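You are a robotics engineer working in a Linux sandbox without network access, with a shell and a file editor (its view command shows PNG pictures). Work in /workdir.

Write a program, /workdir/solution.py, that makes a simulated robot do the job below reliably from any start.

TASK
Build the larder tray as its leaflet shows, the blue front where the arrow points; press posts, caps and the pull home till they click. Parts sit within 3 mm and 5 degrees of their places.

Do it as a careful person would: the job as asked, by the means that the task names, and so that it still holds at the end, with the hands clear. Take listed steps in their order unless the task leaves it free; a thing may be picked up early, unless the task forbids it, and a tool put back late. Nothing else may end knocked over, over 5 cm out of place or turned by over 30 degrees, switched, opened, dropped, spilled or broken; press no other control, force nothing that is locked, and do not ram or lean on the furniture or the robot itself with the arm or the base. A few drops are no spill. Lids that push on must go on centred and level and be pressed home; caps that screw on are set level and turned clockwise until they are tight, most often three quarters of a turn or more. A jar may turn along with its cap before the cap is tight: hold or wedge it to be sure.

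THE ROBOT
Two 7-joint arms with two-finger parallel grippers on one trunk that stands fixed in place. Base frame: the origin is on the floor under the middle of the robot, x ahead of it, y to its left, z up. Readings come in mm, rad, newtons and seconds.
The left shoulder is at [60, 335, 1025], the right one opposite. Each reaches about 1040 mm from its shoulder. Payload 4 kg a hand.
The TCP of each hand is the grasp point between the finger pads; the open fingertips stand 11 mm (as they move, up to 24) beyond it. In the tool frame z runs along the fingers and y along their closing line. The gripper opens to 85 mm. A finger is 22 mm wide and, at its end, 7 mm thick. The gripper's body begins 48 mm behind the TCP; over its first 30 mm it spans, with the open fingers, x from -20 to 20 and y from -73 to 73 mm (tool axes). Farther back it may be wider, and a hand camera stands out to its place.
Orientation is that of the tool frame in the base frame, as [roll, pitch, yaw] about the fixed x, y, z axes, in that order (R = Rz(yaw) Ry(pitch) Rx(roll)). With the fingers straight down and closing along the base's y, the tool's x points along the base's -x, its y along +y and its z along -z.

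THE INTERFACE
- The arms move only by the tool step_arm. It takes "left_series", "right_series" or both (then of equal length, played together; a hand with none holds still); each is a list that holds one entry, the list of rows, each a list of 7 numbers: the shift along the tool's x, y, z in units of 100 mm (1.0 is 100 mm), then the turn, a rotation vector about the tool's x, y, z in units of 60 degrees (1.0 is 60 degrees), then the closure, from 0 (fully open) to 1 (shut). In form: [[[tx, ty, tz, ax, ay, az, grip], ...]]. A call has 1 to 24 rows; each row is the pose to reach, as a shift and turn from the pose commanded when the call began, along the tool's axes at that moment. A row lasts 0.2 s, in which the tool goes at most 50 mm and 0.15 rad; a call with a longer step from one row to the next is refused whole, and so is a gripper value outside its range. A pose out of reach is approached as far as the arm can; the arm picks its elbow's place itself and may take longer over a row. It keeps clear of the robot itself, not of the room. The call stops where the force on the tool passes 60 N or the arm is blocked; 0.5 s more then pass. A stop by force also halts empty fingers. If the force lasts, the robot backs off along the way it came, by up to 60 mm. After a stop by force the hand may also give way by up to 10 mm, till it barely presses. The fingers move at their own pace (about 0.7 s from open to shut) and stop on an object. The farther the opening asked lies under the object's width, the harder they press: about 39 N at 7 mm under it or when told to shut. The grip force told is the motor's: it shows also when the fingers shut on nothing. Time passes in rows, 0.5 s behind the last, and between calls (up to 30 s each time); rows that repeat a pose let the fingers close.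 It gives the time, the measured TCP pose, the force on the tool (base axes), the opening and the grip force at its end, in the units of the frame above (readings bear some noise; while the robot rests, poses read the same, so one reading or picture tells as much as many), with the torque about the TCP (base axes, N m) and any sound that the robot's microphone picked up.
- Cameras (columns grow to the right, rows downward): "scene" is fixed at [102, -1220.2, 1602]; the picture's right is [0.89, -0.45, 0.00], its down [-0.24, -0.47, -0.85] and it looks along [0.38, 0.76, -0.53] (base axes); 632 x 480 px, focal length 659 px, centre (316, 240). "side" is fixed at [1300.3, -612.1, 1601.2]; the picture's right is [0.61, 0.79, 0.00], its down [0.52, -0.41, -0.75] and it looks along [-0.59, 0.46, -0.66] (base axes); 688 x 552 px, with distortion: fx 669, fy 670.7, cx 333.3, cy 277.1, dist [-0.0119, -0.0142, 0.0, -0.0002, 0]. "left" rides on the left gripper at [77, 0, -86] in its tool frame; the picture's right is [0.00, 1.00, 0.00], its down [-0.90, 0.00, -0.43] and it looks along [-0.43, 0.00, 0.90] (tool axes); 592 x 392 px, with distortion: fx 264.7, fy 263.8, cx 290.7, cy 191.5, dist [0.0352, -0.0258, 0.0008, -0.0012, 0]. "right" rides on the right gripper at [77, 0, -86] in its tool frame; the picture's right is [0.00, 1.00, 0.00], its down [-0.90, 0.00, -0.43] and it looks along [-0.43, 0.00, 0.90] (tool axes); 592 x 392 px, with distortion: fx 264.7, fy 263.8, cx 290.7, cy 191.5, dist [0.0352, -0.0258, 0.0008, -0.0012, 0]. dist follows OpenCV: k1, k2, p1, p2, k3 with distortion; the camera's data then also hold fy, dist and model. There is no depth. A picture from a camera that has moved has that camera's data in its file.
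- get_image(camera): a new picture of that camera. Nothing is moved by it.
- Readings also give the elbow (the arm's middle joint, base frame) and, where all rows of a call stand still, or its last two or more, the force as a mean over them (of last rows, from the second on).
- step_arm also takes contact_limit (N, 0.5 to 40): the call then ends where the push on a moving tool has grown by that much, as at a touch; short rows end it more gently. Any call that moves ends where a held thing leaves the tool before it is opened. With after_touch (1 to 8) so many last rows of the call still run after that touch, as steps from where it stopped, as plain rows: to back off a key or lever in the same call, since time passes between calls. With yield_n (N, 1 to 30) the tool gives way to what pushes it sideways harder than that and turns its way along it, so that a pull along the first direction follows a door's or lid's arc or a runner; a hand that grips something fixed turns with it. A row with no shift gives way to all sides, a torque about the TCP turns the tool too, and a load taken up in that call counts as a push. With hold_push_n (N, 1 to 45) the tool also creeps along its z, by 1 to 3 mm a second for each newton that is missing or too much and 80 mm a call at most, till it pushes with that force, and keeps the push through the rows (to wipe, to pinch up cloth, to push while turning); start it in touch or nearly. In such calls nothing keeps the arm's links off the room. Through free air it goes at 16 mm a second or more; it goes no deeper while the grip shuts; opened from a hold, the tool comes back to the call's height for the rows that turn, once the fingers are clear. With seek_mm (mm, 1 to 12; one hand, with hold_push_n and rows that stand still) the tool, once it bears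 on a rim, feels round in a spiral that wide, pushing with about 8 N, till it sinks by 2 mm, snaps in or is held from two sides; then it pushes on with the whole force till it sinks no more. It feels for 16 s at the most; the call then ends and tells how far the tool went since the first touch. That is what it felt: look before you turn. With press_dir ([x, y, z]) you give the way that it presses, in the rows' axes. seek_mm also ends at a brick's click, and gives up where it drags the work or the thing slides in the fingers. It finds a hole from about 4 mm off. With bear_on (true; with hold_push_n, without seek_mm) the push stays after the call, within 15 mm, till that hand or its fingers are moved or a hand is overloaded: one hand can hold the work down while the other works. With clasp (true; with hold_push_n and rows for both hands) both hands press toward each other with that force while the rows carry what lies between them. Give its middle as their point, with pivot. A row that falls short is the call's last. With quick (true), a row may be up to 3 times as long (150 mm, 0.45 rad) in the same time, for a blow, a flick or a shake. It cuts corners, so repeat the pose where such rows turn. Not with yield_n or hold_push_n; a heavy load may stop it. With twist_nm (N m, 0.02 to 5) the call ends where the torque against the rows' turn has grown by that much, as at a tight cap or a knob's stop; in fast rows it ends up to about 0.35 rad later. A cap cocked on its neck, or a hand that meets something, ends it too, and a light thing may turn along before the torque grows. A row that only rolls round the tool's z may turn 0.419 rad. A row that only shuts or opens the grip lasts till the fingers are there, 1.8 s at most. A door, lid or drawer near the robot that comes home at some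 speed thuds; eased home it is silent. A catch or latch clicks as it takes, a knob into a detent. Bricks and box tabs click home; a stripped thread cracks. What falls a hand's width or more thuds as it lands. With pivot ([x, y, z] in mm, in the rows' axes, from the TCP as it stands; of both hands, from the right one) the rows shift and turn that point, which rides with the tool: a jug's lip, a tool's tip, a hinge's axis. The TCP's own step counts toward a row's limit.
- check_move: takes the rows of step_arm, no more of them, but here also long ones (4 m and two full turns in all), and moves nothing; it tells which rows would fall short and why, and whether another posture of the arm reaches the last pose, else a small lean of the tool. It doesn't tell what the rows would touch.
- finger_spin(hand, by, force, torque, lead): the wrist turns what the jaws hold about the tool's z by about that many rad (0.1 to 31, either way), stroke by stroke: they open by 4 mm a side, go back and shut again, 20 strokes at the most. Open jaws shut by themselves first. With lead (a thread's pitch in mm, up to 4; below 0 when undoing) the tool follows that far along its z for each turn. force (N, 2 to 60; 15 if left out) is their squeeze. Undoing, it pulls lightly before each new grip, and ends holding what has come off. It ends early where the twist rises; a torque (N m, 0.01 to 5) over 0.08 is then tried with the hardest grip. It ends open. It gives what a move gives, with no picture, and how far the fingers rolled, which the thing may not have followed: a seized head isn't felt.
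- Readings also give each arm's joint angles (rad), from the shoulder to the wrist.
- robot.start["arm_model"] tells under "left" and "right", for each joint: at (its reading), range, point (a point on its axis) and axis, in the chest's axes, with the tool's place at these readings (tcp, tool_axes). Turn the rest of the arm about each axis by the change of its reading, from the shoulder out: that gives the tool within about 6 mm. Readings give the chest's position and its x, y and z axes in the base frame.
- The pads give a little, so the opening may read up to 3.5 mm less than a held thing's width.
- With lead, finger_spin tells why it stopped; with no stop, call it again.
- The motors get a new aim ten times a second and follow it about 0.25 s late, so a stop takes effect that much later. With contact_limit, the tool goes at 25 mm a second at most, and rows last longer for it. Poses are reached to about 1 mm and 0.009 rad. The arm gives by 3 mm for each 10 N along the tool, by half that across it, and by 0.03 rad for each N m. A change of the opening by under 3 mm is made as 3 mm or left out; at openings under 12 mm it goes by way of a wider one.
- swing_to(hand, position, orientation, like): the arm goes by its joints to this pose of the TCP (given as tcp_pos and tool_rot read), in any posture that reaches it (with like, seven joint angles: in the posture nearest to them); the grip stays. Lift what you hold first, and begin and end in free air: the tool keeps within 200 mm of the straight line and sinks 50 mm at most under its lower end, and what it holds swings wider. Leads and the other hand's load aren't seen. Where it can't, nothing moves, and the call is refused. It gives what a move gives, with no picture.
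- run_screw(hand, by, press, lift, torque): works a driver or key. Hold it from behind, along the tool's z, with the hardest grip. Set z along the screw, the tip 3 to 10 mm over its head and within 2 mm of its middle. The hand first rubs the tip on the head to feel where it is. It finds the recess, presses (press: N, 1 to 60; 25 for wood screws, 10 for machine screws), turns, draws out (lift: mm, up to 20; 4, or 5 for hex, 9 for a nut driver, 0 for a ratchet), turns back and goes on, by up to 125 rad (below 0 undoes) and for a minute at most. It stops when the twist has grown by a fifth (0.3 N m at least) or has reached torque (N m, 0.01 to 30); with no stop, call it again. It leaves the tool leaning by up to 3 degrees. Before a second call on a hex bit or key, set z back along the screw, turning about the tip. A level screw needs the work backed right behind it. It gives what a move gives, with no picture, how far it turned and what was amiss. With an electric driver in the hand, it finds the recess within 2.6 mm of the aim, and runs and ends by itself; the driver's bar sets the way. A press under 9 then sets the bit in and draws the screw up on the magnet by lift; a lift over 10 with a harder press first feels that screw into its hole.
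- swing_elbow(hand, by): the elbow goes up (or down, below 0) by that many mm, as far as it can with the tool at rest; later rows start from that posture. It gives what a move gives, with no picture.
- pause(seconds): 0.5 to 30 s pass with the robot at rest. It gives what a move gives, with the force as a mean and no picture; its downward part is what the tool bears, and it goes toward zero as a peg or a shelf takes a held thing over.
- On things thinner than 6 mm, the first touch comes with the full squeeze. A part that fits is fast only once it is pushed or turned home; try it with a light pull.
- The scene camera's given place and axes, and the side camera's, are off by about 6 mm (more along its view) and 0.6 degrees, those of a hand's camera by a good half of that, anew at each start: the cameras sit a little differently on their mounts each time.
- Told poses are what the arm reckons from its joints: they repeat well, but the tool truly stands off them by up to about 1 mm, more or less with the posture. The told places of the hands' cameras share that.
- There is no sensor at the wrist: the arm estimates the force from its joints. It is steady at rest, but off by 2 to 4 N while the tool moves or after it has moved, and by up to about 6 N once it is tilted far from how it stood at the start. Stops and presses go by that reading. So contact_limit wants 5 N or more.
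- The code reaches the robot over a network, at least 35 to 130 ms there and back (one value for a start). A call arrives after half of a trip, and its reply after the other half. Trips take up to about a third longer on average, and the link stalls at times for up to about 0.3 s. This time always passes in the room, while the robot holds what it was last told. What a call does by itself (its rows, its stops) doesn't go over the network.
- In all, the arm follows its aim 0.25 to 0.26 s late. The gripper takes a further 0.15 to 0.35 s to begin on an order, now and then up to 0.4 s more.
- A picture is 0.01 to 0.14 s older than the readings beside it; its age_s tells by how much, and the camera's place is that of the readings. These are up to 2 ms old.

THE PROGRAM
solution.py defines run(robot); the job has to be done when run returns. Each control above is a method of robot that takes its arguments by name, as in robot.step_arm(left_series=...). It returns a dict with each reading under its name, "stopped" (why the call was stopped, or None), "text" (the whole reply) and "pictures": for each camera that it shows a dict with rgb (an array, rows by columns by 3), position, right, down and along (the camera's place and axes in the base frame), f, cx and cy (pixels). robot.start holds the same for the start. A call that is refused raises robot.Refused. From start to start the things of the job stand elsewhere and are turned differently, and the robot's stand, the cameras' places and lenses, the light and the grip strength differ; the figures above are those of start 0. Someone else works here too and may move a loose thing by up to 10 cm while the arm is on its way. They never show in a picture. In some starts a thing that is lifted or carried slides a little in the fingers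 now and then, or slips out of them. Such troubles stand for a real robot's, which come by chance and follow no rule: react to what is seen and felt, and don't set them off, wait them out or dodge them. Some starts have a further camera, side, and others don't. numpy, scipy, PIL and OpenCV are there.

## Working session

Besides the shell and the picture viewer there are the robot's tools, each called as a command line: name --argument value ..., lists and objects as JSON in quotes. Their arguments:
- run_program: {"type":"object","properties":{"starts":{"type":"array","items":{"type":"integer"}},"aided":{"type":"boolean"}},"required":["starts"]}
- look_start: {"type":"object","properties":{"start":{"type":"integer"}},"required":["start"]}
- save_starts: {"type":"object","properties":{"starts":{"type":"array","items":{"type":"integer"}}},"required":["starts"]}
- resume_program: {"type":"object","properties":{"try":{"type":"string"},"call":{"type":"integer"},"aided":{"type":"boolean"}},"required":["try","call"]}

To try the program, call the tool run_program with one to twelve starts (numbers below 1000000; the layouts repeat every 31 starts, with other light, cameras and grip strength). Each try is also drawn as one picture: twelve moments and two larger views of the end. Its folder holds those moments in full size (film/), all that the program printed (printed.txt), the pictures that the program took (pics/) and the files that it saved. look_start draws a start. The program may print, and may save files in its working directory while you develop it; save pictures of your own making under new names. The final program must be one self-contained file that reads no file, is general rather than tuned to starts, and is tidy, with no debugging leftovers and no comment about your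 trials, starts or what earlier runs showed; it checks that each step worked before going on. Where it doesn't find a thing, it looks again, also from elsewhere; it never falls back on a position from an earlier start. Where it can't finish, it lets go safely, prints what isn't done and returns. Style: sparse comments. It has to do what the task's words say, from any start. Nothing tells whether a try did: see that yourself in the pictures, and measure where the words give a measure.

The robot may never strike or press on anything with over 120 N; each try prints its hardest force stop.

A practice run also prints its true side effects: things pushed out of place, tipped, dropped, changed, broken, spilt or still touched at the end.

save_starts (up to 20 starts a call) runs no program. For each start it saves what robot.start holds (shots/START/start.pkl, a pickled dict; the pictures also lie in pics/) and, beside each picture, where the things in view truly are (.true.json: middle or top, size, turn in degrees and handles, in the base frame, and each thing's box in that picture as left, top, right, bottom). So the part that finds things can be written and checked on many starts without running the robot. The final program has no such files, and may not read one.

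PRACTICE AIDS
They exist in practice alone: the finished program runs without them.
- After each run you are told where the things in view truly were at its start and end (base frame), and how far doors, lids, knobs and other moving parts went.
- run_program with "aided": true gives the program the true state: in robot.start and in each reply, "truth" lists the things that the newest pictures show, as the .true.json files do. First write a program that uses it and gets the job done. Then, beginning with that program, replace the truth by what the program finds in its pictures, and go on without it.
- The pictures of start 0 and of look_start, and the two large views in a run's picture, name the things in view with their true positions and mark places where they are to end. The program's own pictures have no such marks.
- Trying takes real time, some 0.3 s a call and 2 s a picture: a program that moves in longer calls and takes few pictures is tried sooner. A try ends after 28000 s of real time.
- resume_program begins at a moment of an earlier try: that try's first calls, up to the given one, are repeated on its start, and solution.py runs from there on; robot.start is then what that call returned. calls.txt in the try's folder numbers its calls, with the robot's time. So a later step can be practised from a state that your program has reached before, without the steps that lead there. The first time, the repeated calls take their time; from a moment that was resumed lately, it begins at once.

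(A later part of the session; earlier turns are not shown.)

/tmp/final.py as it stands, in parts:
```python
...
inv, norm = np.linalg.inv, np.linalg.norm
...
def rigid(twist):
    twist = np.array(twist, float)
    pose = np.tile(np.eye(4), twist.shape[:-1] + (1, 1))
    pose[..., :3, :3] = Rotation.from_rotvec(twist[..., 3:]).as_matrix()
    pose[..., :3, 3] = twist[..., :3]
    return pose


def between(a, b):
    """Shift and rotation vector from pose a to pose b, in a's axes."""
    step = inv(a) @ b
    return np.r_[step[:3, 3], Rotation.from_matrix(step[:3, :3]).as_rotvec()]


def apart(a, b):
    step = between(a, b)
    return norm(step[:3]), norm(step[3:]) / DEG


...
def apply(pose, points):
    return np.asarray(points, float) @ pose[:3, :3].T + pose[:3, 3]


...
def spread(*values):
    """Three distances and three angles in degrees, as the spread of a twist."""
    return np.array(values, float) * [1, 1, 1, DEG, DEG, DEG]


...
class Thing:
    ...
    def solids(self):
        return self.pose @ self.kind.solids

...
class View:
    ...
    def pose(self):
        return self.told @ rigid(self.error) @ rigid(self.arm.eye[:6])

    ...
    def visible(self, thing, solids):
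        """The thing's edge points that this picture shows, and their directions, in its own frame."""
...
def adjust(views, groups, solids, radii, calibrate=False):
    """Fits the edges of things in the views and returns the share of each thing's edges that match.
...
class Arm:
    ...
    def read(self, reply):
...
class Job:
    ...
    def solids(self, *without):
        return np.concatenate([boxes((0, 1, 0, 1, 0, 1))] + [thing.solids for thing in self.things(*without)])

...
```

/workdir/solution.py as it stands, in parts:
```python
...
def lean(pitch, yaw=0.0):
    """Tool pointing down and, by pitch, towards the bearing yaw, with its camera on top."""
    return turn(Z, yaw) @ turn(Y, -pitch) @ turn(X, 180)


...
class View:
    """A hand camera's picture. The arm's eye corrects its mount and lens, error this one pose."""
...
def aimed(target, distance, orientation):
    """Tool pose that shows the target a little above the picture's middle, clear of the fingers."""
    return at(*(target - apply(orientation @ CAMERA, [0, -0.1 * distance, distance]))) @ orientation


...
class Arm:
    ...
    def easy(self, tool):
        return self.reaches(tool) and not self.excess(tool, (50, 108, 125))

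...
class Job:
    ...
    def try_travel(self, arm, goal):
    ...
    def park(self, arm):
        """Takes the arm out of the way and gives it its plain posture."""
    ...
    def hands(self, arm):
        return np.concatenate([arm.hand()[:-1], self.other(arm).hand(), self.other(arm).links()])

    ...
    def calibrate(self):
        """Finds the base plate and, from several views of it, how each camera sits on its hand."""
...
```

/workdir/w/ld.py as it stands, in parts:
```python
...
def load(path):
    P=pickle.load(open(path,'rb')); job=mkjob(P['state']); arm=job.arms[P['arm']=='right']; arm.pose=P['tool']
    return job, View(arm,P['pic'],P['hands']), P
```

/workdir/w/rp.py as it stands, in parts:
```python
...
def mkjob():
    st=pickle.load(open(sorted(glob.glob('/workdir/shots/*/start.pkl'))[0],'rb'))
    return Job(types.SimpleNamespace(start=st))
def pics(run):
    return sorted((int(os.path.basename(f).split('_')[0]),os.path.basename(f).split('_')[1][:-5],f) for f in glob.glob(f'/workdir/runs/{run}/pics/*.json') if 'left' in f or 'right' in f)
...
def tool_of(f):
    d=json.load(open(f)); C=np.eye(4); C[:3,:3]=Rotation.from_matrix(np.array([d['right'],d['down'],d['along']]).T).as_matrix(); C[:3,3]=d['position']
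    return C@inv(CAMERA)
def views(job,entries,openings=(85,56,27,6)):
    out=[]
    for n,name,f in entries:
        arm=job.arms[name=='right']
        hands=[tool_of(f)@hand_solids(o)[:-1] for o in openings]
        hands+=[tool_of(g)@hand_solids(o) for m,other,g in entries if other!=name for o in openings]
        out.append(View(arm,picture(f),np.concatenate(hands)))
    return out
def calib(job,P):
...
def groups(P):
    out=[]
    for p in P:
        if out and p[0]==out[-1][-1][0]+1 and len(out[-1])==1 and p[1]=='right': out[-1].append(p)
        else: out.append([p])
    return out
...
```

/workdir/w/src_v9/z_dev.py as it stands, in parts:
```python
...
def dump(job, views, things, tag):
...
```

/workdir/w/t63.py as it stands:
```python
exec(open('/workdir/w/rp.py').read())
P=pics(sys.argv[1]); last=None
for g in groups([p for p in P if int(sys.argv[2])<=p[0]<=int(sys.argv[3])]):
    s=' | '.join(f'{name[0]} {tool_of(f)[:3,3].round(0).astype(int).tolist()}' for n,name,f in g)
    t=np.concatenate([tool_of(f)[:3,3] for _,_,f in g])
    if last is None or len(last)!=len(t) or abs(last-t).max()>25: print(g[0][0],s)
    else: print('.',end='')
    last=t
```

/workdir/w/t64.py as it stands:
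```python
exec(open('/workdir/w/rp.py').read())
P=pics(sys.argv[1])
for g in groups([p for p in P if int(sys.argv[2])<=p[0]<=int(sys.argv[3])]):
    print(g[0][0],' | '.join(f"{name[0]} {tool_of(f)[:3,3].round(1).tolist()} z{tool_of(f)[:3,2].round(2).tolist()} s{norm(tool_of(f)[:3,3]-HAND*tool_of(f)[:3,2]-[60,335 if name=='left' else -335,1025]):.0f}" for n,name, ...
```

View /tmp/a.png

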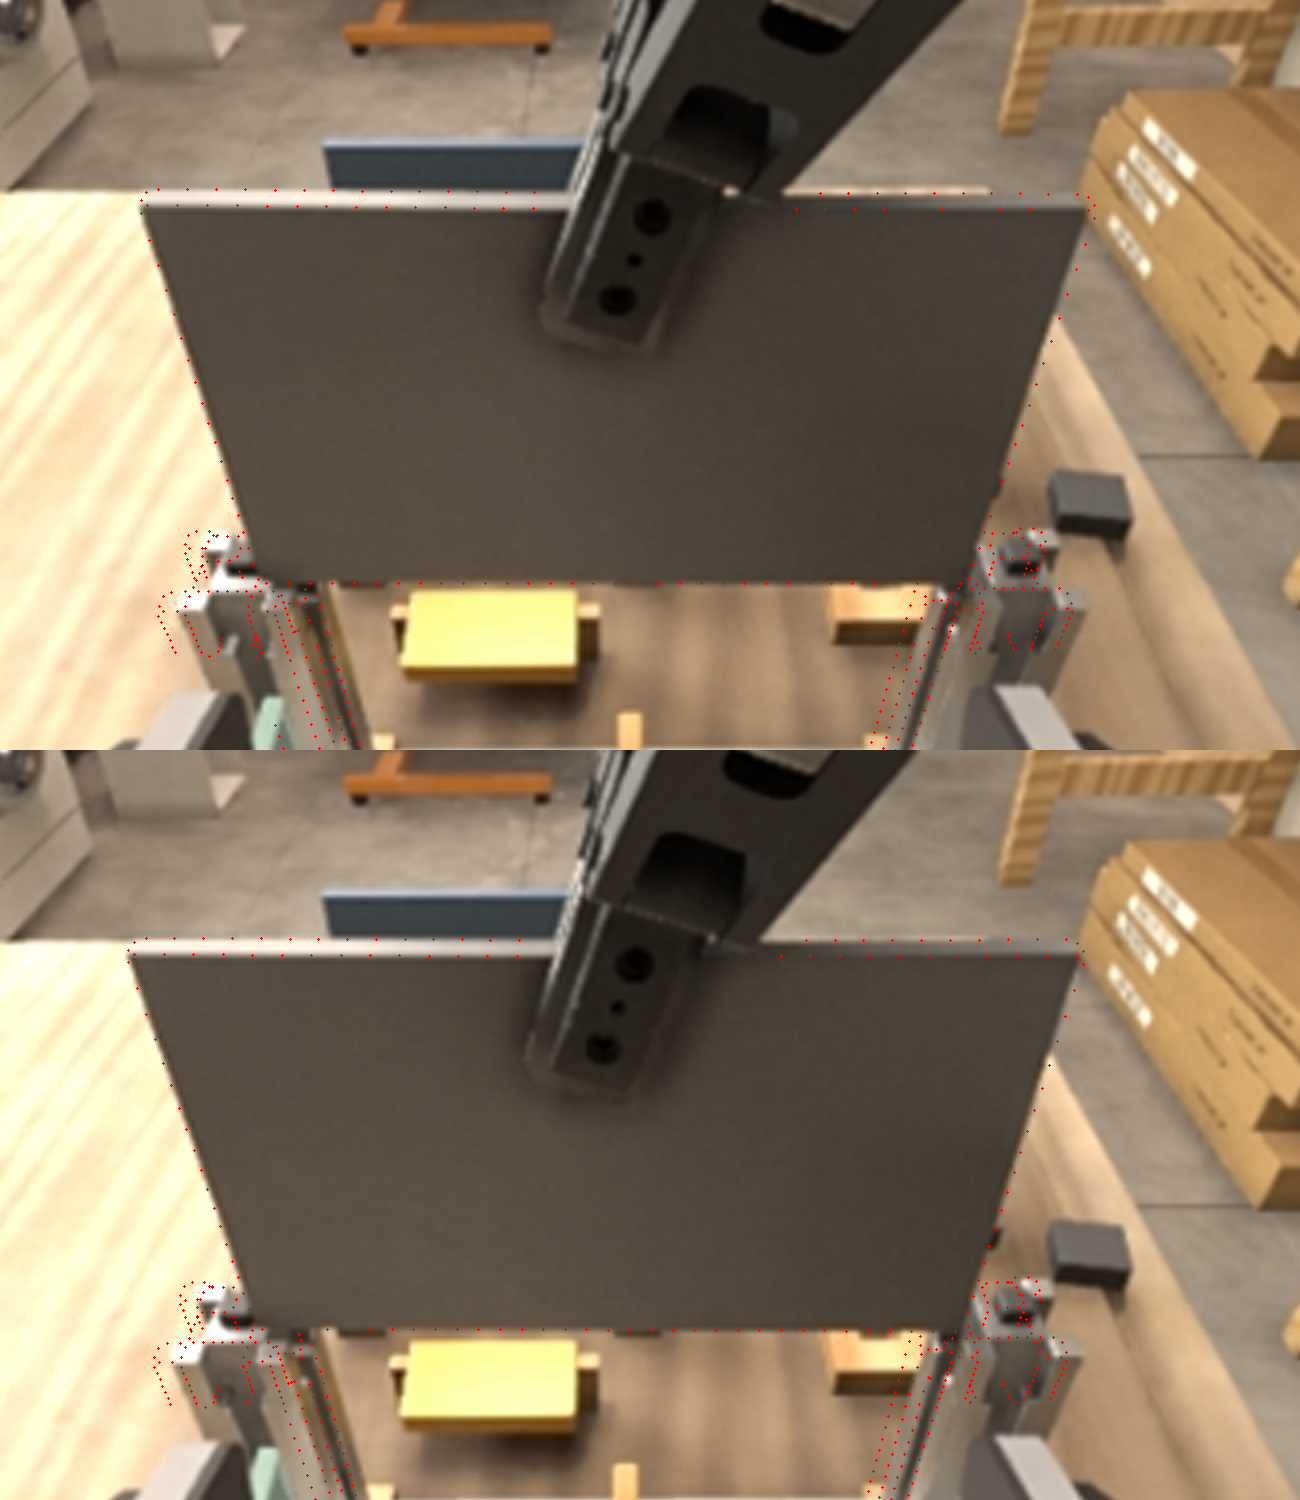

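View /tmp/b.png

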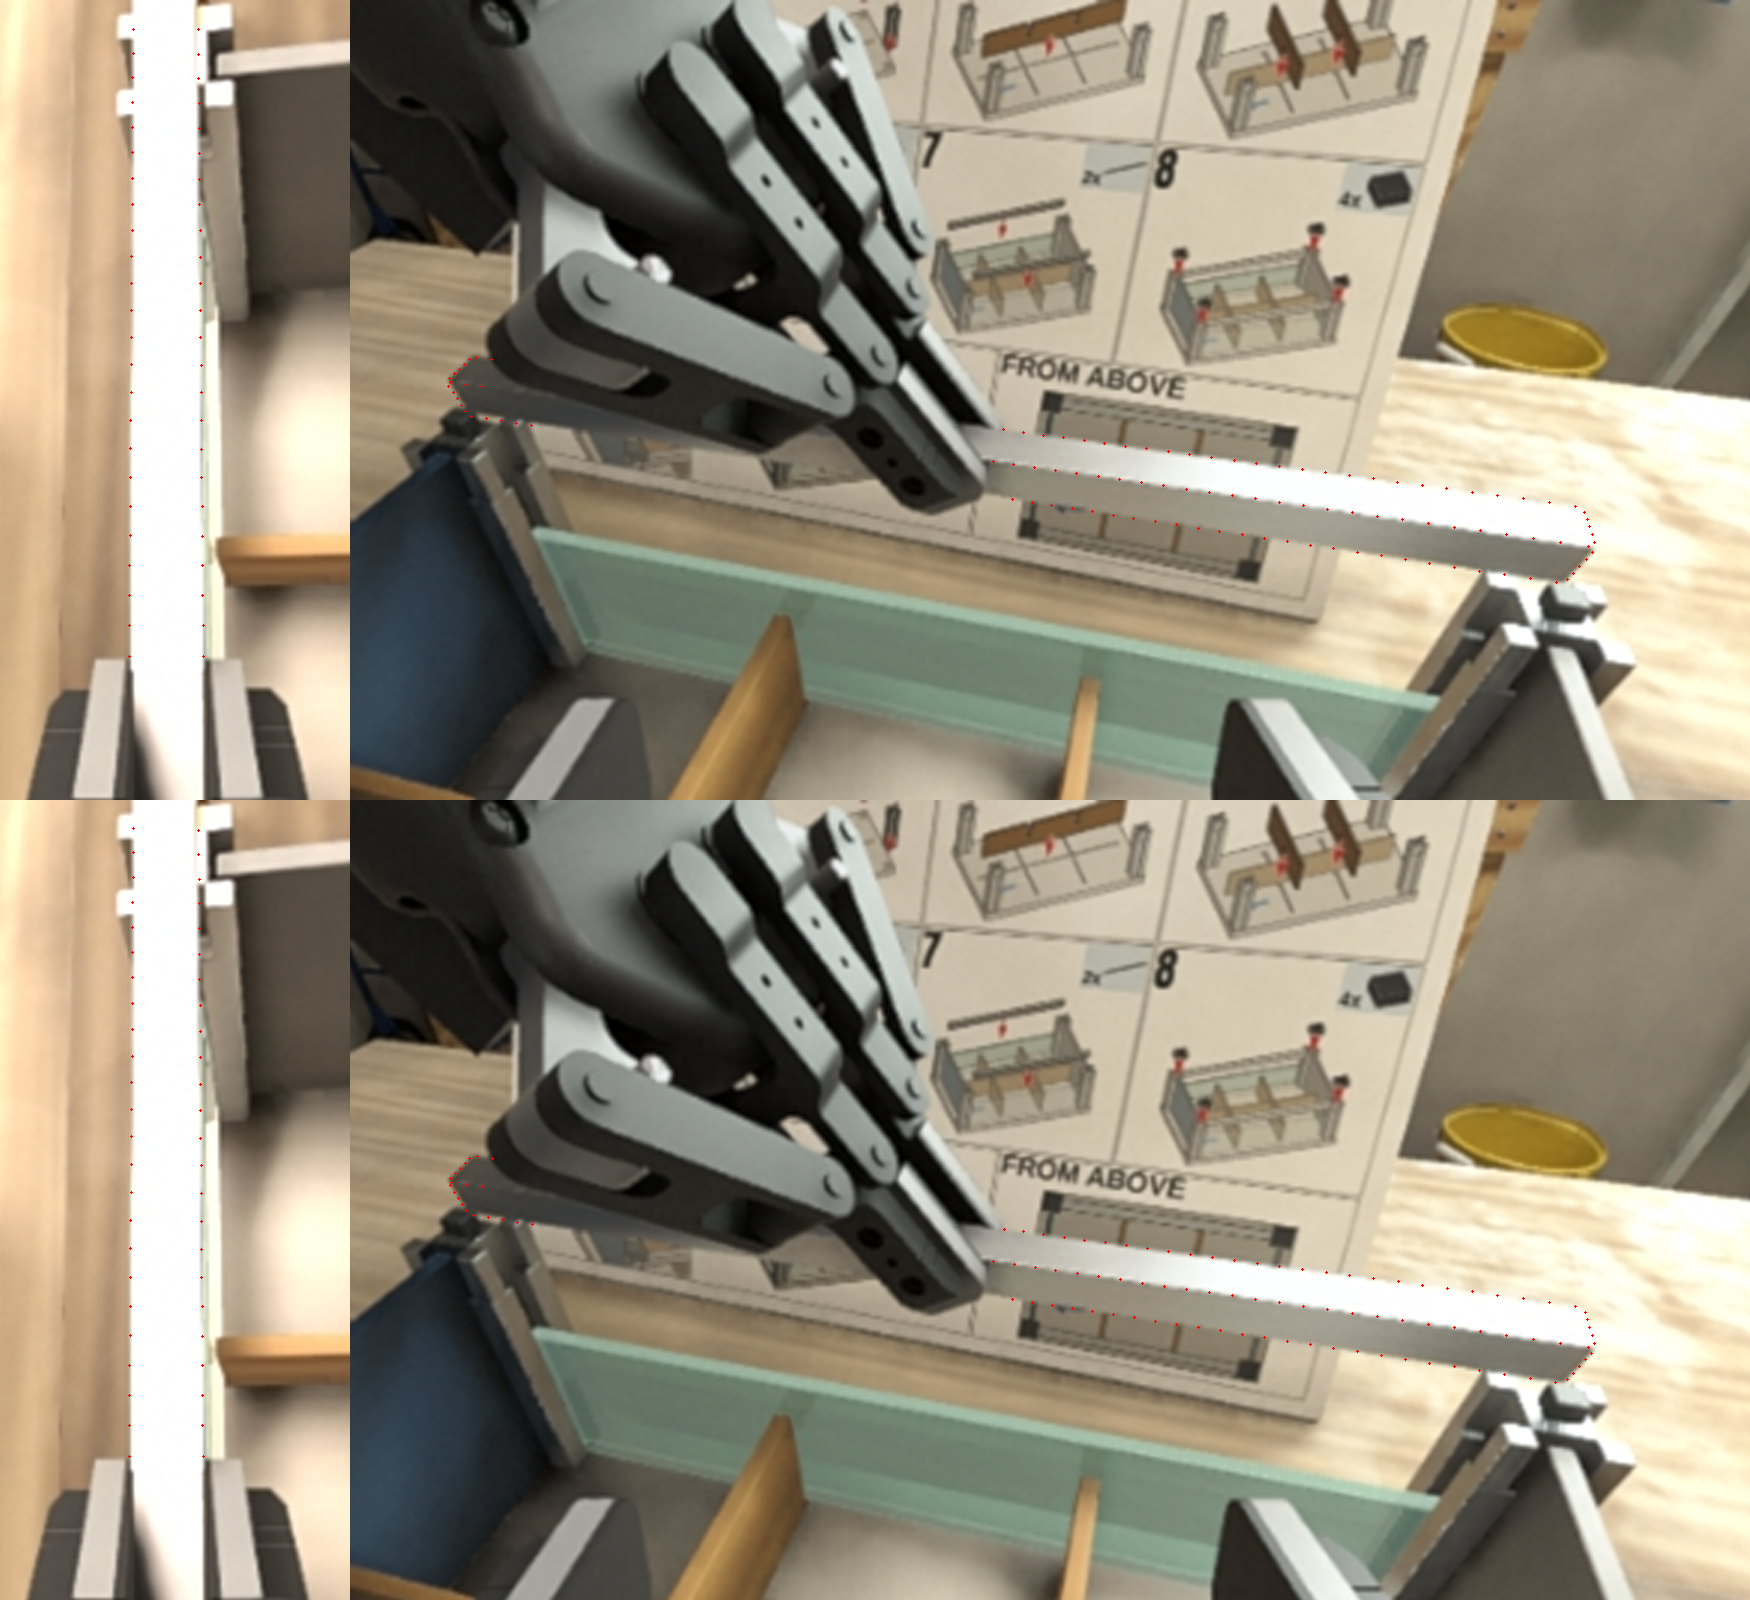

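```bash
cd /workdir; cat > w/t66.py <<'E'
exec(open('/workdir/w/rp.py').read())
np.set_printoptions(suppress=True,linewidth=200)
job=mkjob(); P=pics(sys.argv[1]); print(calib(job,P),job.base.pose[:3,3].round(2))
for a in job.arms: print(a.name,(a.eye/np.r_[spread(1,1,1,1,1,1),1e-3,1,1]).round(2))
b0=job.base.pose
for p in job.parts: p.pose=None
last={}
for g in groups([p for p in P if 0<p[0]<=int(sys.argv[2])]):
    for v,(n,name,f) in zip(views(job,g),g):
        T=tool_of(f)
        if name in last and apart(last[name],T)[0]<30: continue
        last[name]=T
        job.base.pose=b0
        if len(v.visible(job.base,job.solids(job.base))[0])<200: continue
        s=adjust([v],[([job.base],b0,spread(3,3,1e-3,0,0,.3))],job.solids,(7,5,3,2,1.5))[job.base]
        tot=v.told@inv(v.told@rigid(v.error))@job.base.pose
        if s>0.5: print(n,name,T[:3,3].round(0),T[:3,2].round(2),T[:3,1].round(2),round(s,2),(between(b0,tot)/spread(1,1,1,1,1,1)).round(2))
E
OMP_NUM_THREADS=1 python w/t66.py 040_start2018 565
```

```text
0.9925571504518873 [715.19  70.06 766.6 ]
left [ 0.47 -1.14 -7.2   0.28  0.23  0.09  0.39 -0.53 -0.45]
right [-1.    1.94  4.46  0.03 -0.33  0.03 -1.28 -0.18 -0.46]
9 left [ 590.  120. 1074.] [ 0.42  0.   -0.91] [ 0. -1. -0.] 0.99 [ 0.32  0.59 -0.04  0.02 -0.01  0.09]
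13 left [655.  74. 927.] [ 0.42  0.   -0.91] [-0. -1. -0.] 0.98 [-0.15  0.12 -0.35  0.05  0.02  0.01]
16 left [638. 114. 924.] [ 0.14 -0.   -0.99] [ 0.86 -0.5   0.12] 0.96 [-0.18  1.77 -0.26  0.07  0.02  0.03]
23 left [583.  73. 868.] [ 0.82 -0.   -0.57] [-0. -1.  0.] 0.99 [-1.01 -0.78 -0.4  -0.02  0.03 -0.14]
29 right [653.  74. 930.] [ 0.43  0.   -0.9 ] [ 0.01 -1.   -0.  ] 0.99 [ 0.51 -0.17  0.13  0.05  0.01  0.02]
33 right [639.  32. 925.] [ 0.14 -0.   -0.99] [ 0.86 -0.5   0.12] 0.99 [-0.42 -0.8   0.68  0.   -0.02  0.05]
40 right [583.  73. 868.] [ 0.82 -0.   -0.58] [-0. -1. -0.] 0.99 [ 1.13 -0.36 -0.22 -0.03  0.   -0.04]
47 right [ 700. -321.  982.] [ 0.34  0.   -0.94] [ 0. -1. -0.] 0.98 [-0.6  -0.38  0.29  0.01 -0.    0.01]
51 right [ 521. -262.  975.] [ 0.34  0.   -0.94] [ 0. -1. -0.] 0.98 [-0.27  0.14 -0.04 -0.    0.   -0.04]
61 right [ 480. -180.  780.] [ 0.77 -0.28 -0.58] [-0.63 -0.53 -0.58] 0.97 [ 2.61 -0.32  0.4   0.   -0.06 -0.16]
169 right [ 768. -223.  888.] [ 0.24  0.92 -0.31] [ 0.97 -0.25 -0.  ] 0.95 [ 0.06  0.75  1.06  0.08  0.04 -0.01]
210 left [569. 314. 855.] [ 0.48 -0.82 -0.31] [-0.86 -0.5   0.01] 0.72 [-2.8  -3.17  0.37 -0.03  0.   -0.26]
252 left [517. -79. 854.] [ 0.95  0.   -0.31] [ 0. -1. -0.] 0.82 [ 1.65 -2.66  0.96 -0.04 -0.11 -0.24]
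253 right [622. -81. 876.] [ 0.34  0.   -0.94] [ 0.01 -1.    0.  ] 0.97 [-0.19  0.08  0.04 -0.   -0.   -0.02]
297 left [714.  74. 830.] [-0.   -0.34 -0.94] [-1. -0.  0.] 0.77 [-2.38 -0.64 -0.77  0.03  0.05 -0.08]
298 right [611.  97. 826.] [ 0.92 -0.24 -0.31] [-0.26 -0.97  0.  ] 0.56 [ 1.86 -0.52  0.22 -0.05 -0.02 -0.03]
333 left [655. 124. 951.] [ 0.42 -0.52 -0.74] [-0.   -0.82  0.57] 0.68 [-1.42 -1.5  -0.5   0.02  0.05 -0.12]
336 left [594. -33. 946.] [ 0.7   0.22 -0.68] [-0.   -0.95 -0.31] 0.61 [ 0.09  0.38  0.6   0.04 -0.02 -0.03]
339 left [724.  77. 985.] [ 0.09 -0.31 -0.95] [ 0.   -0.95  0.31] 0.57 [-1.27  0.3  -0.52  0.04  0.01  0.11]
346 right [668. -27. 876.] [ 0.42 -0.52 -0.74] [-0.   -0.82  0.57] 0.52 [ 0.3  -1.19 -0.18  0.01  0.01  0.01]
349 right [ 690. -124.  876.] [ 0.16  0.65 -0.74] [ 0.35 -0.74 -0.58] 0.66 [-0.35  0.74  0.93  0.08  0.01 -0.09]
352 right [647. -82. 865.] [ 0.71  0.21 -0.68] [-0.   -0.95 -0.3 ] 0.57 [ 1.07  0.01  0.52  0.01 -0.02 -0.02]
359 left [690. -58. 890.] [ 0.5  -0.15 -0.85] [-0.3  -0.96 -0.01] 0.63 [-0.56 -0.46 -0.1  -0.01  0.   -0.03]
373 right [ 556.  229. 1015.] [ 0.52  0.6  -0.6 ] [0.09 0.66 0.74] 0.56 [ 2.06 -0.38  0.19 -0.   -0.02  0.07]
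387 left [571. 164. 921.] [ 0.68 -0.67 -0.31] [-0.7  -0.71 -0.  ] 0.54 [-1.47 -4.41  0.86 -0.07 -0.06 -0.17]
388 right [680.  19. 876.] [ 0.65  0.   -0.76] [ 0. -1. -0.] 0.54 [ 0.57  0.3   0.12  0.01 -0.01  0.04]
400 right [679.  20. 837.] [ 0.66  0.02 -0.75] [ 0.01 -1.   -0.02] 0.57 [0.41 0.46 0.21 0.02 0.03 0.04]
500 left [799.  77. 898.] [ 0.06 -0.7  -0.71] [-1.    0.01 -0.09] 0.52 [-2.99 -0.37  0.05 -0.    0.02 -0.01]
524 left [625.  76. 935.] [-0.01 -0.34 -0.94] [-1.    0.    0.01] 0.56 [-2.28  0.78 -0.96 -0.    0.07 -0.09]
562 right [713. -81. 972.] [ 0.34  0.   -0.94] [ 0.01 -1.   -0.  ] 0.64 [ 0.46  0.33 -0.03 -0.    0.    0.16]
```

```bash
cd /workdir; cat > w/t67.py <<'E'
exec(open('/workdir/w/rp.py').read())
np.set_printoptions(suppress=True,linewidth=200)
job=mkjob(); P=pics(sys.argv[1]); print(calib(job,P),job.base.pose[:3,3].round(2))
U=np.r_[spread(1,1,1,1,1,1),1e-3,1,1]
for a in job.arms: print(a.name,(a.eye/U).round(2))
b0=job.base.pose
for p in job.parts: p.pose=None
last={}; V=[]
for g in groups([p for p in P if 0<p[0]<=int(sys.argv[2])]):
    for v,(n,name,f) in zip(views(job,g,(85,) if g[0][0]<45 else (85,27,6)),g):
        T=tool_of(f)
        if name in last and apart(last[name],T)[0]<30 and apart(last[name],T)[1]<10: continue
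        last[name]=T
        if len(v.visible(job.base,job.solids(job.base))[0])<200: continue
        v.n=n; v.T=T; V.append(v)
def report():
    b=job.base.pose
    for v in V:
        keep=v.error; v.error=np.zeros(6); job.base.pose=b
        s=adjust([v],[([job.base],b,spread(3,3,1e-3,0,0,.3))],job.solids,(7,5,3,2,1.5))[job.base]
        tot=v.told@inv(v.told@rigid(v.error))@job.base.pose; v.error=keep
        print(v.n,v.arm.name,v.lens['age_s'],v.T[:3,3].round(0),v.T[:3,2].round(2),round(s,2),(between(b,tot)/spread(1,1,1,1,1,1)).round(2),(keep/U[:6]).round(2))
    job.base.pose=b
s=adjust(V, [([job.base], job.base.pose, spread(9, 9, 9, 0, 0, 1))], job.solids, (7, 5, 3, 2, 1.5,1.5), calibrate=True)[job.base]
print(s,job.base.pose[:3,3].round(2))
for a in job.arms: print(a.name,(a.eye/U).round(2))
report()
E
OMP_NUM_THREADS=1 python w/t67.py 040_start2018 400
```

```text
0.9925571504518873 [715.19  70.06 766.6 ]
left [ 0.47 -1.14 -7.2   0.28  0.23  0.09  0.39 -0.53 -0.45]
right [-1.    1.94  4.46  0.03 -0.33  0.03 -1.28 -0.18 -0.46]
0.807455494579039 [714.44  69.78 767.81]
left [ 0.05 -0.67 -8.66  0.3   0.16  0.16  0.91 -0.76 -0.85]
right [-0.59  2.67  2.76  0.02 -0.34  0.09  0.41 -0.1  -0.46]
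9 left 0.122 [ 590.  120. 1074.] [ 0.42  0.   -0.91] 0.99 [ 0.06  1.38 -0.04  0.03 -0.01  0.09] [ 0.51 -0.07  0.04 -0.01  0.09  0.07]
13 left 0.115 [655.  74. 927.] [ 0.42  0.   -0.91] 0.97 [-0.2   0.93 -0.2   0.08  0.02  0.01] [ 0.38 -0.09 -0.19  0.02  0.11  0.01]
16 left 0.115 [638. 114. 924.] [ 0.14 -0.   -0.99] 0.95 [-0.24  2.17 -0.03  0.08  0.02 -0.01] [ 0.77  0.96  0.79 -0.12  0.1   0.02]
20 left 0.098 [638. 114. 923.] [ 0.14  0.   -0.99] 0.98 [0.   0.51 0.06 0.03 0.04 0.03] [ 0.24 -0.17 -0.05  0.06 -0.01  0.02]
23 left 0.116 [583.  73. 868.] [ 0.82 -0.   -0.57] 0.99 [-1.55  0.04 -0.86  0.04  0.07 -0.12] [ 0.09 -1.27  0.04  0.1  -0.   -0.11]
29 right 0.1 [653.  74. 930.] [ 0.43  0.   -0.9 ] 0.99 [ 0.41 -0.2   0.19  0.05  0.02  0.02] [-0.32  0.36  0.18 -0.01  0.03  0.01]
33 right 0.103 [639.  32. 925.] [ 0.14 -0.   -0.99] 0.99 [ 0.37 -0.9   0.99  0.01 -0.03  0.05] [-0.63 -0.8   0.55  0.01 -0.06  0.01]
36 right 0.099 [639.  33. 925.] [ 0.14  0.   -0.99] 0.98 [0.63 0.55 0.67 0.02 0.02 0.  ] [ 0.75 -0.24  0.44  0.02  0.03  0.01]
40 right 0.115 [583.  73. 868.] [ 0.82 -0.   -0.58] 0.99 [ 0.5  -0.42 -0.71 -0.    0.04 -0.02] [-0.31  0.18 -0.84  0.02 -0.02 -0.01]
47 right 0.103 [ 700. -321.  982.] [ 0.34  0.   -0.94] 0.98 [-0.17 -0.37  0.28  0.01  0.    0.02] [-0.24 -0.06  0.2   0.01 -0.01  0.01]
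51 right 0.104 [ 521. -262.  975.] [ 0.34  0.   -0.94] 0.98 [ 0.1  -0.03 -0.08 -0.    0.   -0.03] [ 0.01  0.02 -0.04  0.   -0.   -0.01]
61 right 0.113 [ 480. -180.  780.] [ 0.77 -0.28 -0.58] 0.97 [ 1.7  -0.05  0.05  0.   -0.02 -0.15] [ 0.31  0.24 -0.06 -0.05 -0.   -0.04]
93 right 0.101 [533. -16. 807.] [ 0.49  0.3  -0.82] 0.99 [ 0.9   0.55  0.64  0.04  0.02 -0.01] [ 1.11  0.18  0.18  0.03  0.01 -0.03]
169 right 0.114 [ 768. -223.  888.] [ 0.24  0.92 -0.31] 0.95 [ 0.88 -0.66  0.32  0.03  0.03  0.02] [-0.75 -0.25  0.24 -0.03 -0.01 -0.  ]
210 left 0.124 [569. 314. 855.] [ 0.48 -0.82 -0.31] 0.73 [-2.66 -1.12 -0.21  0.    0.03 -0.24] [-1.31 -0.17 -0.02  0.02 -0.18 -0.04]
252 left 0.129 [517. -79. 854.] [ 0.95  0.   -0.31] 0.82 [ 0.59 -2.05  0.57 -0.03 -0.07 -0.25] [-0.97  0.24  0.05 -0.07 -0.14 -0.09]
253 right 0.103 [622. -81. 876.] [ 0.34  0.   -0.94] 0.97 [ 0.05 -0.04  0.21  0.   -0.   -0.01] [-0.03 -0.    0.2  -0.    0.   -0.01]
297 left 0.122 [714.  74. 830.] [-0.   -0.34 -0.94] 0.79 [-1.05  0.18 -0.55  0.03  0.04 -0.08] [-0.76 -0.03 -0.58  0.03 -0.09 -0.05]
298 right 0.106 [611.  97. 826.] [ 0.92 -0.24 -0.31] 0.57 [ 1.02 -0.1  -0.62 -0.02  0.02 -0.03] [ 0.18  0.12 -1.05 -0.03 -0.01  0.01]
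333 left 0.124 [655. 124. 951.] [ 0.42 -0.52 -0.74] 0.68 [-1.39  0.08 -0.71  0.04  0.05 -0.14] [ 0.26 -0.58 -0.51  0.15  0.04 -0.02]
336 left 0.126 [594. -33. 946.] [ 0.7   0.22 -0.68] 0.62 [-0.41  0.88  0.56  0.06 -0.01 -0.02] [ 0.46 -0.15  0.29  0.02  0.09 -0.02]
339 left 0.11 [724.  77. 985.] [ 0.09 -0.31 -0.95] 0.58 [-0.69  1.57 -0.34  0.05  0.01  0.1 ] [ 0.9  -0.34 -0.25  0.04  0.11  0.11]
346 right 0.12 [668. -27. 876.] [ 0.42 -0.52 -0.74] 0.51 [ 0.45 -0.39 -0.08  0.01  0.    0.02] [-0.21  0.36 -0.25 -0.02 -0.02 -0.01]
349 right 0.116 [ 690. -124.  876.] [ 0.16  0.65 -0.74] 0.66 [ 0.13 -0.3   0.57  0.05  0.02 -0.06] [-0.14 -0.11  0.55 -0.02  0.05 -0.03]
352 right 0.103 [647. -82. 865.] [ 0.71  0.21 -0.68] 0.57 [ 0.67 -0.32  0.24 -0.01  0.   -0.02] [-0.1   0.51  0.16 -0.03 -0.03 -0.02]
359 left 0.117 [690. -58. 890.] [ 0.5  -0.15 -0.85] 0.62 [-0.34  0.63  0.11  0.01 -0.   -0.04] [ 0.29 -0.31  0.08  0.03  0.04 -0.  ]
372 left 0.098 [607. 331. 942.] [-0.07 -0.7  -0.71] 0.35 [-2.59  2.1  -2.15  0.16  0.13  0.02] [ 0.48  1.72  0.18 -0.21  0.06  0.13]
373 right 0.126 [ 556.  229. 1015.] [ 0.52  0.6  -0.6 ] 0.58 [ 1.91 -0.76  0.15  0.   -0.01  0.07] [-0.1  -0.88 -0.42  0.08 -0.03  0.06]
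387 left 0.099 [571. 164. 921.] [ 0.68 -0.67 -0.31] 0.54 [-1.78 -2.37  0.45 -0.05 -0.03 -0.2 ] [-1.34  0.25  0.04 -0.06 -0.21 -0.03]
388 right 0.107 [680.  19. 876.] [ 0.65  0.   -0.76] 0.54 [0.28 0.3  0.02 0.02 0.01 0.06] [ 0.19  0.18 -0.06 -0.02  0.03  0.02]
400 right 0.102 [679.  20. 837.] [ 0.66  0.02 -0.75] 0.58 [0.06 0.4  0.13 0.02 0.05 0.06] [0.28 0.22 0.05 0.03 0.04 0.04]
```

```bash
cd /workdir; OMP_NUM_THREADS=1 python w/t63.py 040_start2012 44 2000 | sed 's/ //g; s/\[/ /g; s/\]//g' | tr '\n' ';' | fold -w 4000
```

```text
45r 654,-31,927;48r 637,-71,923;.55r 582,-31,867;63r 700,-422,981;67r 521,-361,976;70r 467,-67,796;74r 495,-109,807;77r 495,-36,807;81r 519,-248,807;85r 520,-290,808;.92r 558,-539,807;95r 534,-488,816;.102r 535,-203,816;.110r 552,-169,816;113r 521,-90,976;117r 554,-123,815;..131l 626,-267,908;..149l 802,120,874|r 777,14,858;155l 802,121,854;..161r 777,14,858;166l 802,120,900;..172r 777,14,858;192r 625,-330,910;206l 696,-181,856;..212r 803,-181,877;217l 696,-181,856|r 803,-180,862;222l 697,-181,856;..228r 803,-181,857;233l 697,-181,856;..239r 803,-182,901;260r 626,-386,910;272l 572,213,856;..278r 625,117,877;282l 571,213,856;..289r 626,117,858;293l 571,213,856;..299r 625,117,901;318r 624,-440,909;330l 518,-180,854;..336r 623,-181,877;340l 518,-180,854;..346r 623,-180,857;350l 518,-180,854;..357r 623,-182,901;379l 692,290,862;..397l 715,-25,830;..403r 611,-2,827;405l 715,-25,831;..412r 611,-2,827;416l 715,-25,812;..422r 611,-2,827;426l 716,-26,861|r 611,-2,827;436r 730,-292,866;448l 650,35,907;..454r 681,-81,877;459l 650,35,907;..465r 682,-81,858;468l 650,35,907;..474r 682,-81,833;477l 650,35,907;..483r 683,-81,813;487l 650,35,907;..494r 682,-81,862;500r 737,-343,880;511l 611,124,878;..518r 690,19,892;522l 611,124,878;..528r 690,19,871;531l 611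,124,878;..537r 690,19,847;540l 611,124,878;..546r 690,19,827;551l 611,124,878;..557r 690,19,876;569l 690,340,869;..587l 798,-24,931;..593r 654,-31,948;597l 798,-24,913;..603r 654,-31,948;606l 799,-24,896;..613r 654,-31,948;617l 793,-25,934|r 654,-31,948;624l 691,390,873;..641l 626,-26,934;..647r 529,-57,940;651l 626,-26,915;..657r 529,-57,940;660l 625,-25,899;..666r 529,-57,940;670l 626,-26,873;..676r 529,-57,940;685r 760,-396,910;697l 716,-73,934;..703r 712,-181,972;707l 716,-73,935;..713r 712,-181,954;717l 716,-73,935;..723r 713,-181,938;727l 716,-73,935;..733r 712,-181,912;739r 759,-448,911;751l 716,227,934|r 710,119,971;..765l 716,227,934|r 709,119,911;772r 686,234,842;784l 663,8,932;..790r 803,-40,897;794l 663,9,932;..800r 804,-39,877;804l 662,9,933|r 798,-39,915;814l 690,198,843;827l 625,-23,899;..833r 529,-57,926;837l 625,-24,878;..843r 529,-57,926;847l 626,-23,916;..853r 529,-57,926;859l 576,-140,838;..878l 800,120,911;..884r 696,119,909;886l 801,120,911|r 696,119,909;891l 801,120,892;..897r 696,119,909;901l 802,121,939;..907r 696,119,909;922r 557,-272,842;934l 699,-179,908;..940r 800,-180,913;942l 698,-179,908;..948r 804,-181,914;952l 698,-179,908;..958r 803,-181,895;962l 698,-179,908;..969r 803,-181,942;985l 511,-68,828;..1002l 626,119,911;..1008r 517,119,910;1010l 625,120,909;..1017r 517,119,910;1021l 625,121,891;..1027r 517,119,910;1031l 625,120,938;..1037r 517,119,910;1055r 566,-513,827;1075r 719,-423,953;1078r 574,-614,953;1081r 574,-468,953;1086r 625,-579,802;1089r 653,-514,824;1092r 612,-552,803;1100r 671,-538,829;1111l 517,-181,909;..1117r 620,-180,913;1119l 517,-180,909;..1125r 624,-180,919;1129l 517,-181,909;..1135r 625,-181,900;1139l 517,-181,909;..1145r 624,-180,948;1161r 759,-230,843;1176l 661,222,902;..1182r 715,134,898;1184l 661,222,902;..1190r 716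,134,899;1194l 661,222,902;..1200r 715,133,880;1204l 661,222,902;..1210r 715,133,920;
```

```bash
cd /workdir; cat > w/t68.py <<'E'
exec(open('/workdir/w/rp.py').read())
np.set_printoptions(suppress=True,linewidth=200)
for f in sorted(glob.glob('/workdir/shots/*/start.pkl'))[:40:3]:
    st=pickle.load(open(f,'rb')); job=Job(types.SimpleNamespace(start=st))
    print(f.split('/')[-2],[ (apply(inv(a.pose),st['pictures'][a.name]['position'])).round(1) for a in job.arms], [np.round(a.pose[:3,:3].T@st['pictures'][a.name]['along'],3) for a in job.arms])
E
OMP_NUM_THREADS=1 python w/t68.py; OMP_NUM_THREADS=1 python w/t64.py 040_start2012 1050 1120 | cut -c1-140; cat runs/040_start2012/pics/000_left.json; sed -n 1,12p runs/040_start2012/calls.txt | tr '\n' ';'
```

```text
0 [array([ 77. ,   0.3, -85.2]), array([ 76.5,  -0.3, -86.4])] [array([-0.431, -0.001,  0.903]), array([-0.431,  0.   ,  0.903])]
11 [array([ 75.1,  -0.5, -81.7]), array([ 76.6,   0.4, -86.3])] [array([-0.428,  0.002,  0.904]), array([-0.428,  0.001,  0.904])]
14 [array([ 76.7,  -0.3, -85.6]), array([ 77.3,   0.3, -86.7])] [array([-0.431,  0.   ,  0.902]), array([-0.431,  0.   ,  0.902])]
17 [array([ 77. ,  -0. , -85.4]), array([ 76.5,   0.3, -86.8])] [array([-0.429, -0.001,  0.903]), array([-0.428, -0.   ,  0.904])]
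2 [array([ 76.9,   0.2, -85.4]), array([ 76.2,  -0. , -86.9])] [array([-0.43 ,  0.   ,  0.903]), array([-0.429, -0.001,  0.903])]
22 [array([ 77.5,  -0.1, -85.4]), array([ 76.9,   0.8, -86.9])] [array([-0.43 , -0.001,  0.903]), array([-0.429, -0.002,  0.903])]
25 [array([ 76.9,   0.4, -85.5]), array([ 76.2,  -0.1, -86.9])] [array([-0.429,  0.001,  0.903]), array([-0.428, -0.   ,  0.904])]
28 [array([ 76.9,  -0.2, -85.5]), array([ 77.1,  -0.5, -86.7])] [array([-0.431,  0.001,  0.902]), array([-0.431,  0.001,  0.902])]
30 [array([ 76.7,  -0.7, -85.3]), array([ 77.3,   0. , -86.6])] [array([-0.431, -0.   ,  0.902]), array([-0.43 , -0.   ,  0.903])]
6 [array([ 76.3,  -0.2, -85.4]), array([ 76.9,  -0.4, -86.6])] [array([-0.429, -0.   ,  0.903]), array([-0.429,  0.   ,  0.903])]
9 [array([ 76.9,  -0.1, -85.1]), array([ 77. ,   0.2, -86.7])] [array([-0.431,  0.002,  0.902]), array([-0.43 ,  0.002,  0.903])]
1055 r [565.5, -512.6, 826.9] z[0.08, 0.64, -0.77] s611
1075 r [719.3, -423.4, 953.3] z[-0.13, -0.65, -0.74] s726
1078 r [573.8, -614.3, 953.5] z[0.61, 0.29, -0.74] s517
1081 r [574.1, -467.9, 953.1] z[0.6, -0.29, -0.74] s366
1086 r [625.0, -579.3, 802.4] z[0.42, 0.52, -0.74] s595
1089 r [652.7, -513.6, 824.2] z[0.09, -0.31, -0.95] s579
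1092 r [612.5, -552.5, 803.3] z[0.67, -0.01, -0.74] s407
1100 r [671.1, -538.3, 828.6] z[0.32, 0.01, -0.95] s559
1111 l [516.6, -180.8, 908.9] z[0.95, 0.0, -0.31] s541
1113 l [516.9, -180.5, 908.9] z[0.95, 0.0, -0.31] s541
1115 l [516.9, -180.5, 908.8] z[0.95, 0.0, -0.31] s541
1117 r [620.5, -180.2, 912.8] z[0.34, -0.0, -0.94] s512
1119 l [517.0, -180.5, 908.9] z[0.95, 0.0, -0.31] s541
{"position": [299.0, 28.4, 1123.3], "right": [-0.0, 1.0, 0.0], "down": [0.902, 0.0001, 0.4317], "along": [0.4317, 0.0001, -0.902], "f": 264.7, "cx": 290.7, "cy": 191.5, "fy": 263.8, "dist": [0.0352, -0.0258, 0.0008, -0.0012, 0], "model": "radial", "age_s": 0.038}1 1.3 s step_arm;2 7.0 s swing_to;3 7.8 s step_arm;4 18.1 s swing_to;5 18.2 s check_move;6 21.2 s step_arm;7 21.3 s get_image;8 22.4 s pause;9 22.5 s get_image;10 23.7 s pause;11 23.8 s get_image;12 24.5 s check_move;
```

```bash
cd /workdir; cp solution.py w/final_v1.py; cat w/src/[a-y]_*.py > solution.py; cat >> solution.py <<'E'


def run(robot):
    import pickle
    job = Job(robot)
    rec = []
    def look(arm):
        arm.read(job.robot('pause', seconds=0.6))
        r = job.robot('get_image', camera=arm.name)
        pic = r['pictures'][arm.name]
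        rec.append(dict(arm=arm.name, pose=arm.pose, joints=arm.joints, elbow=arm.elbow, pic=pic, hands=job.hands(arm),
                        other={k: v for k, v in r.items() if k not in ('pictures',)}))
        job.last_view[arm] = View(arm, pic, job.hands(arm))
        return job.last_view[arm]
    job.look = look
    job.calibrate()
    n = len(rec)
    middle = job.base.pose[:3, 3]
    for arm in job.arms:
        for bearing, pitch, d in [(-30, 60, 300), (0, 72, 300), (30, 60, 300), (45, 72, 300), (60, 48, 300), (75, 72, 330), (90, 72, 300), (90, 48, 260), (90, 20, 260), (105, 60, 300), (0, 20, 200), (0, 40, 400)]:
            tool = aimed(middle + [0, 0, 30], d, lean(pitch, -arm.side * bearing))
            if arm.easy(tool) and job.try_travel(arm, tool):
                look(arm)
        job.park(arm)
    start = {k: v for k, v in robot.start.items() if k != 'pictures'}
    pickle.dump(dict(rec=rec, n=n, start=start, base=job.base.pose, eyes=[a.eye for a in job.arms]), open('exp.pkl', 'wb'))
    print(n, len(rec))
E
python -m py_compile solution.py
```

```text
(no output)
```

run_program --starts '[2018,2012,2013]' --aided true

```text
start 2018: the program ran to its end; ended at 177 s after 125 calls; force stops 0; side effects: none; picture: runs/041_start2018/film.png
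truly, at the start (base frame, mm): side pane middle [695.0, 490.0, 785.0], turned 0.0 degrees; gallery rail middle [695.0, 335.0, 770.0], turned 0.0 degrees; side pane middle [695.0, 440.0, 785.0], turned 0.0 degrees; gallery rail middle [695.0, 287.0, 770.0], turned 0.0 degrees; front panel middle [763.0, -348.0, 803.0], turned -90.0 degrees; back panel middle [763.0, -296.0, 803.0], turned -90.0 degrees; long divider middle [695.0, 388.0, 781.0], turned 0.0 degrees; cross divider middle [763.0, -244.0, 781.0], turned -90.0 degrees; cross divider middle [763.0, -192.0, 781.0], turned -90.0 degrees; corner post middle [625.0, -171.0, 811.0], turned -90.0 degrees; post cap middle [533.0, -217.0, 758.0], turned -100.0 degrees; corner post middle [625.0, -227.0, 811.0], turned -90.0 degrees; post cap middle [582.0, -234.0, 758.0], turned -158.0 degrees; corner post middle [625.0, -283.0, 811.0], turned -90.0 degrees; post cap middle [578.0, -16.0, 758.0], turned -101.0 degrees; corner post middle [625.0, -339.0, 811.0], turned -90.0 degrees
truly, at the end (base frame, mm): side pane middle [695.0, 490.0, 785.0], turned 0.0 degrees; gallery rail middle [695.0, 335.0, 770.0], turned 0.0 degrees; side pane middle [695.0, 440.0, 785.0], turned 0.0 degrees; gallery rail middle [695.0, 287.0, 770.0], turned 0.0 degrees; front panel middle [763.0, -348.0, 803.0], turned -90.0 degrees; back panel middle [763.0, -296.0, 803.0], turned -90.0 degrees; long divider middle [695.0, 388.0, 781.0], turned 0.0 degrees; cross divider middle [763.0, -244.0, 781.0], turned -90.0 degrees; cross divider middle [763.0, -192.0, 781.0], turned -90.0 degrees; corner post middle [625.0, -171.0, 811.0], turned -90.0 degrees; post cap middle [533.0, -217.0, 758.0], turned -100.0 degrees; corner post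 middle [625.0, -227.0, 811.0], turned -90.0 degrees; post cap middle [582.0, -234.0, 758.0], turned -158.0 degrees; corner post middle [625.0, -283.0, 811.0], turned -90.0 degrees; post cap middle [578.0, -16.0, 758.0], turned -101.0 degrees; corner post middle [625.0, -339.0, 811.0], turned -90.0 degrees
9 27

start 2012: the program ran to its end; ended at 190 s after 136 calls; force stops 0; side effects: none; picture: runs/041_start2012/film.png
truly, at the start (base frame, mm): side pane middle [695.0, 390.0, 785.0], turned 0.0 degrees; gallery rail middle [695.0, 235.0, 770.0], turned 0.0 degrees; side pane middle [695.0, 340.0, 785.0], turned 0.0 degrees; gallery rail middle [695.0, 187.0, 770.0], turned 0.0 degrees; front panel middle [763.0, -448.0, 803.0], turned -90.0 degrees; back panel middle [763.0, -396.0, 803.0], turned -90.0 degrees; long divider middle [695.0, 288.0, 781.0], turned 0.0 degrees; cross divider middle [763.0, -344.0, 781.0], turned -90.0 degrees; cross divider middle [763.0, -292.0, 781.0], turned -90.0 degrees; corner post middle [625.0, -271.0, 811.0], turned -90.0 degrees; post cap middle [560.0, -270.0, 758.0], turned -90.0 degrees; corner post middle [625.0, -327.0, 811.0], turned -90.0 degrees; post cap middle [522.0, -69.0, 753.0], turned 1.0 degrees; corner post middle [625.0, -383.0, 811.0], turned -90.0 degrees; post cap middle [569.0, -200.0, 758.0], turned 3.0 degrees; corner post middle [625.0, -439.0, 811.0], turned -90.0 degrees
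truly, at the end (base frame, mm): side pane middle [695.0, 390.0, 785.0], turned 0.0 degrees; gallery rail middle [695.0, 235.0, 770.0], turned 0.0 degrees; side pane middle [695.0, 340.0, 785.0], turned 0.0 degrees; gallery rail middle [695.0, 187.0, 770.0], turned 0.0 degrees; front panel middle [763.0, -448.0, 803.0], turned -90.0 degrees; back panel middle [763.0, -396.0, 803.0], turned -90.0 degrees; long divider middle [695.0, 288.0, 781.0], turned 0.0 degrees; cross divider middle [763.0, -344.0, 781.0], turned -90.0 degrees; cross divider middle [763.0, -292.0, 781.0], turned -90.0 degrees; corner post middle [625.0, -271.0, 811.0], turned -90.0 degrees; post cap middle [560.0, -270.0, 758.0], turned -90.0 degrees; corner post middle [625.0, -327.0, 811.0], turned -90.0 degrees; post cap middle [522.0, -69.0, 753.0], turned 1.0 degrees; corner post middle [625.0, -383.0, 811.0], turned -90.0 degrees; post cap middle [569.0, -200.0, 758.0], turned 3.0 degrees; corner post middle [625.0, -439.0, 811.0], turned -90.0 degrees
9 30

start 2013: the program ran to its end; ended at 187 s after 139 calls; force stops 0; side effects: none; picture: runs/041_start2013/film.png
truly, at the start (base frame, mm): side pane middle [695.0, 440.0, 785.0], turned 0.0 degrees; gallery rail middle [695.0, 285.0, 770.0], turned 0.0 degrees; side pane middle [695.0, 390.0, 785.0], turned 0.0 degrees; gallery rail middle [695.0, 237.0, 770.0], turned 0.0 degrees; front panel middle [763.0, -398.0, 803.0], turned -90.0 degrees; back panel middle [763.0, -346.0, 803.0], turned -90.0 degrees; long divider middle [695.0, 338.0, 781.0], turned 0.0 degrees; cross divider middle [763.0, -294.0, 781.0], turned -90.0 degrees; cross divider middle [763.0, -242.0, 781.0], turned -90.0 degrees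; corner post middle [625.0, -221.0, 811.0], turned -90.0 degrees; post cap middle [580.0, -177.0, 758.0], turned 17.0 degrees; corner post middle [625.0, -277.0, 811.0], turned -90.0 degrees; post cap middle [532.0, -111.0, 758.0], turned 37.0 degrees; corner post middle [625.0, -333.0, 811.0], turned -90.0 degrees; post cap middle [556.0, -230.0, 758.0], turned 12.0 degrees; corner post middle [625.0, -389.0, 811.0], turned -90.0 degrees
truly, at the end (base frame, mm): side pane middle [695.0, 440.0, 785.0], turned 0.0 degrees; gallery rail middle [695.0, 285.0, 770.0], turned 0.0 degrees; side pane middle [695.0, 390.0, 785.0], turned 0.0 degrees; gallery rail middle [695.0, 237.0, 770.0], turned 0.0 degrees; front panel middle [763.0, -398.0, 803.0], turned -90.0 degrees; back panel middle [763.0, -346.0, 803.0], turned -90.0 degrees; long divider middle [695.0, 338.0, 781.0], turned 0.0 degrees; cross divider middle [763.0, -294.0, 781.0], turned -90.0 degrees; cross divider middle [763.0, -242.0, 781.0], turned -90.0 degrees; corner post middle [625.0, -221.0, 811.0], turned -90.0 degrees; post cap middle [580.0, -177.0, 758.0], turned 17.0 degrees; corner post middle [625.0, -277.0, 811.0], turned -90.0 degrees; post cap middle [532.0, -111.0, 758.0], turned 37.0 degrees; corner post middle [625.0, -333.0, 811.0], turned -90.0 degrees; post cap middle [556.0, -230.0, 758.0], turned 12.0 degrees; corner post middle [625.0, -389.0, 811.0], turned -90.0 degrees
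9 31
```

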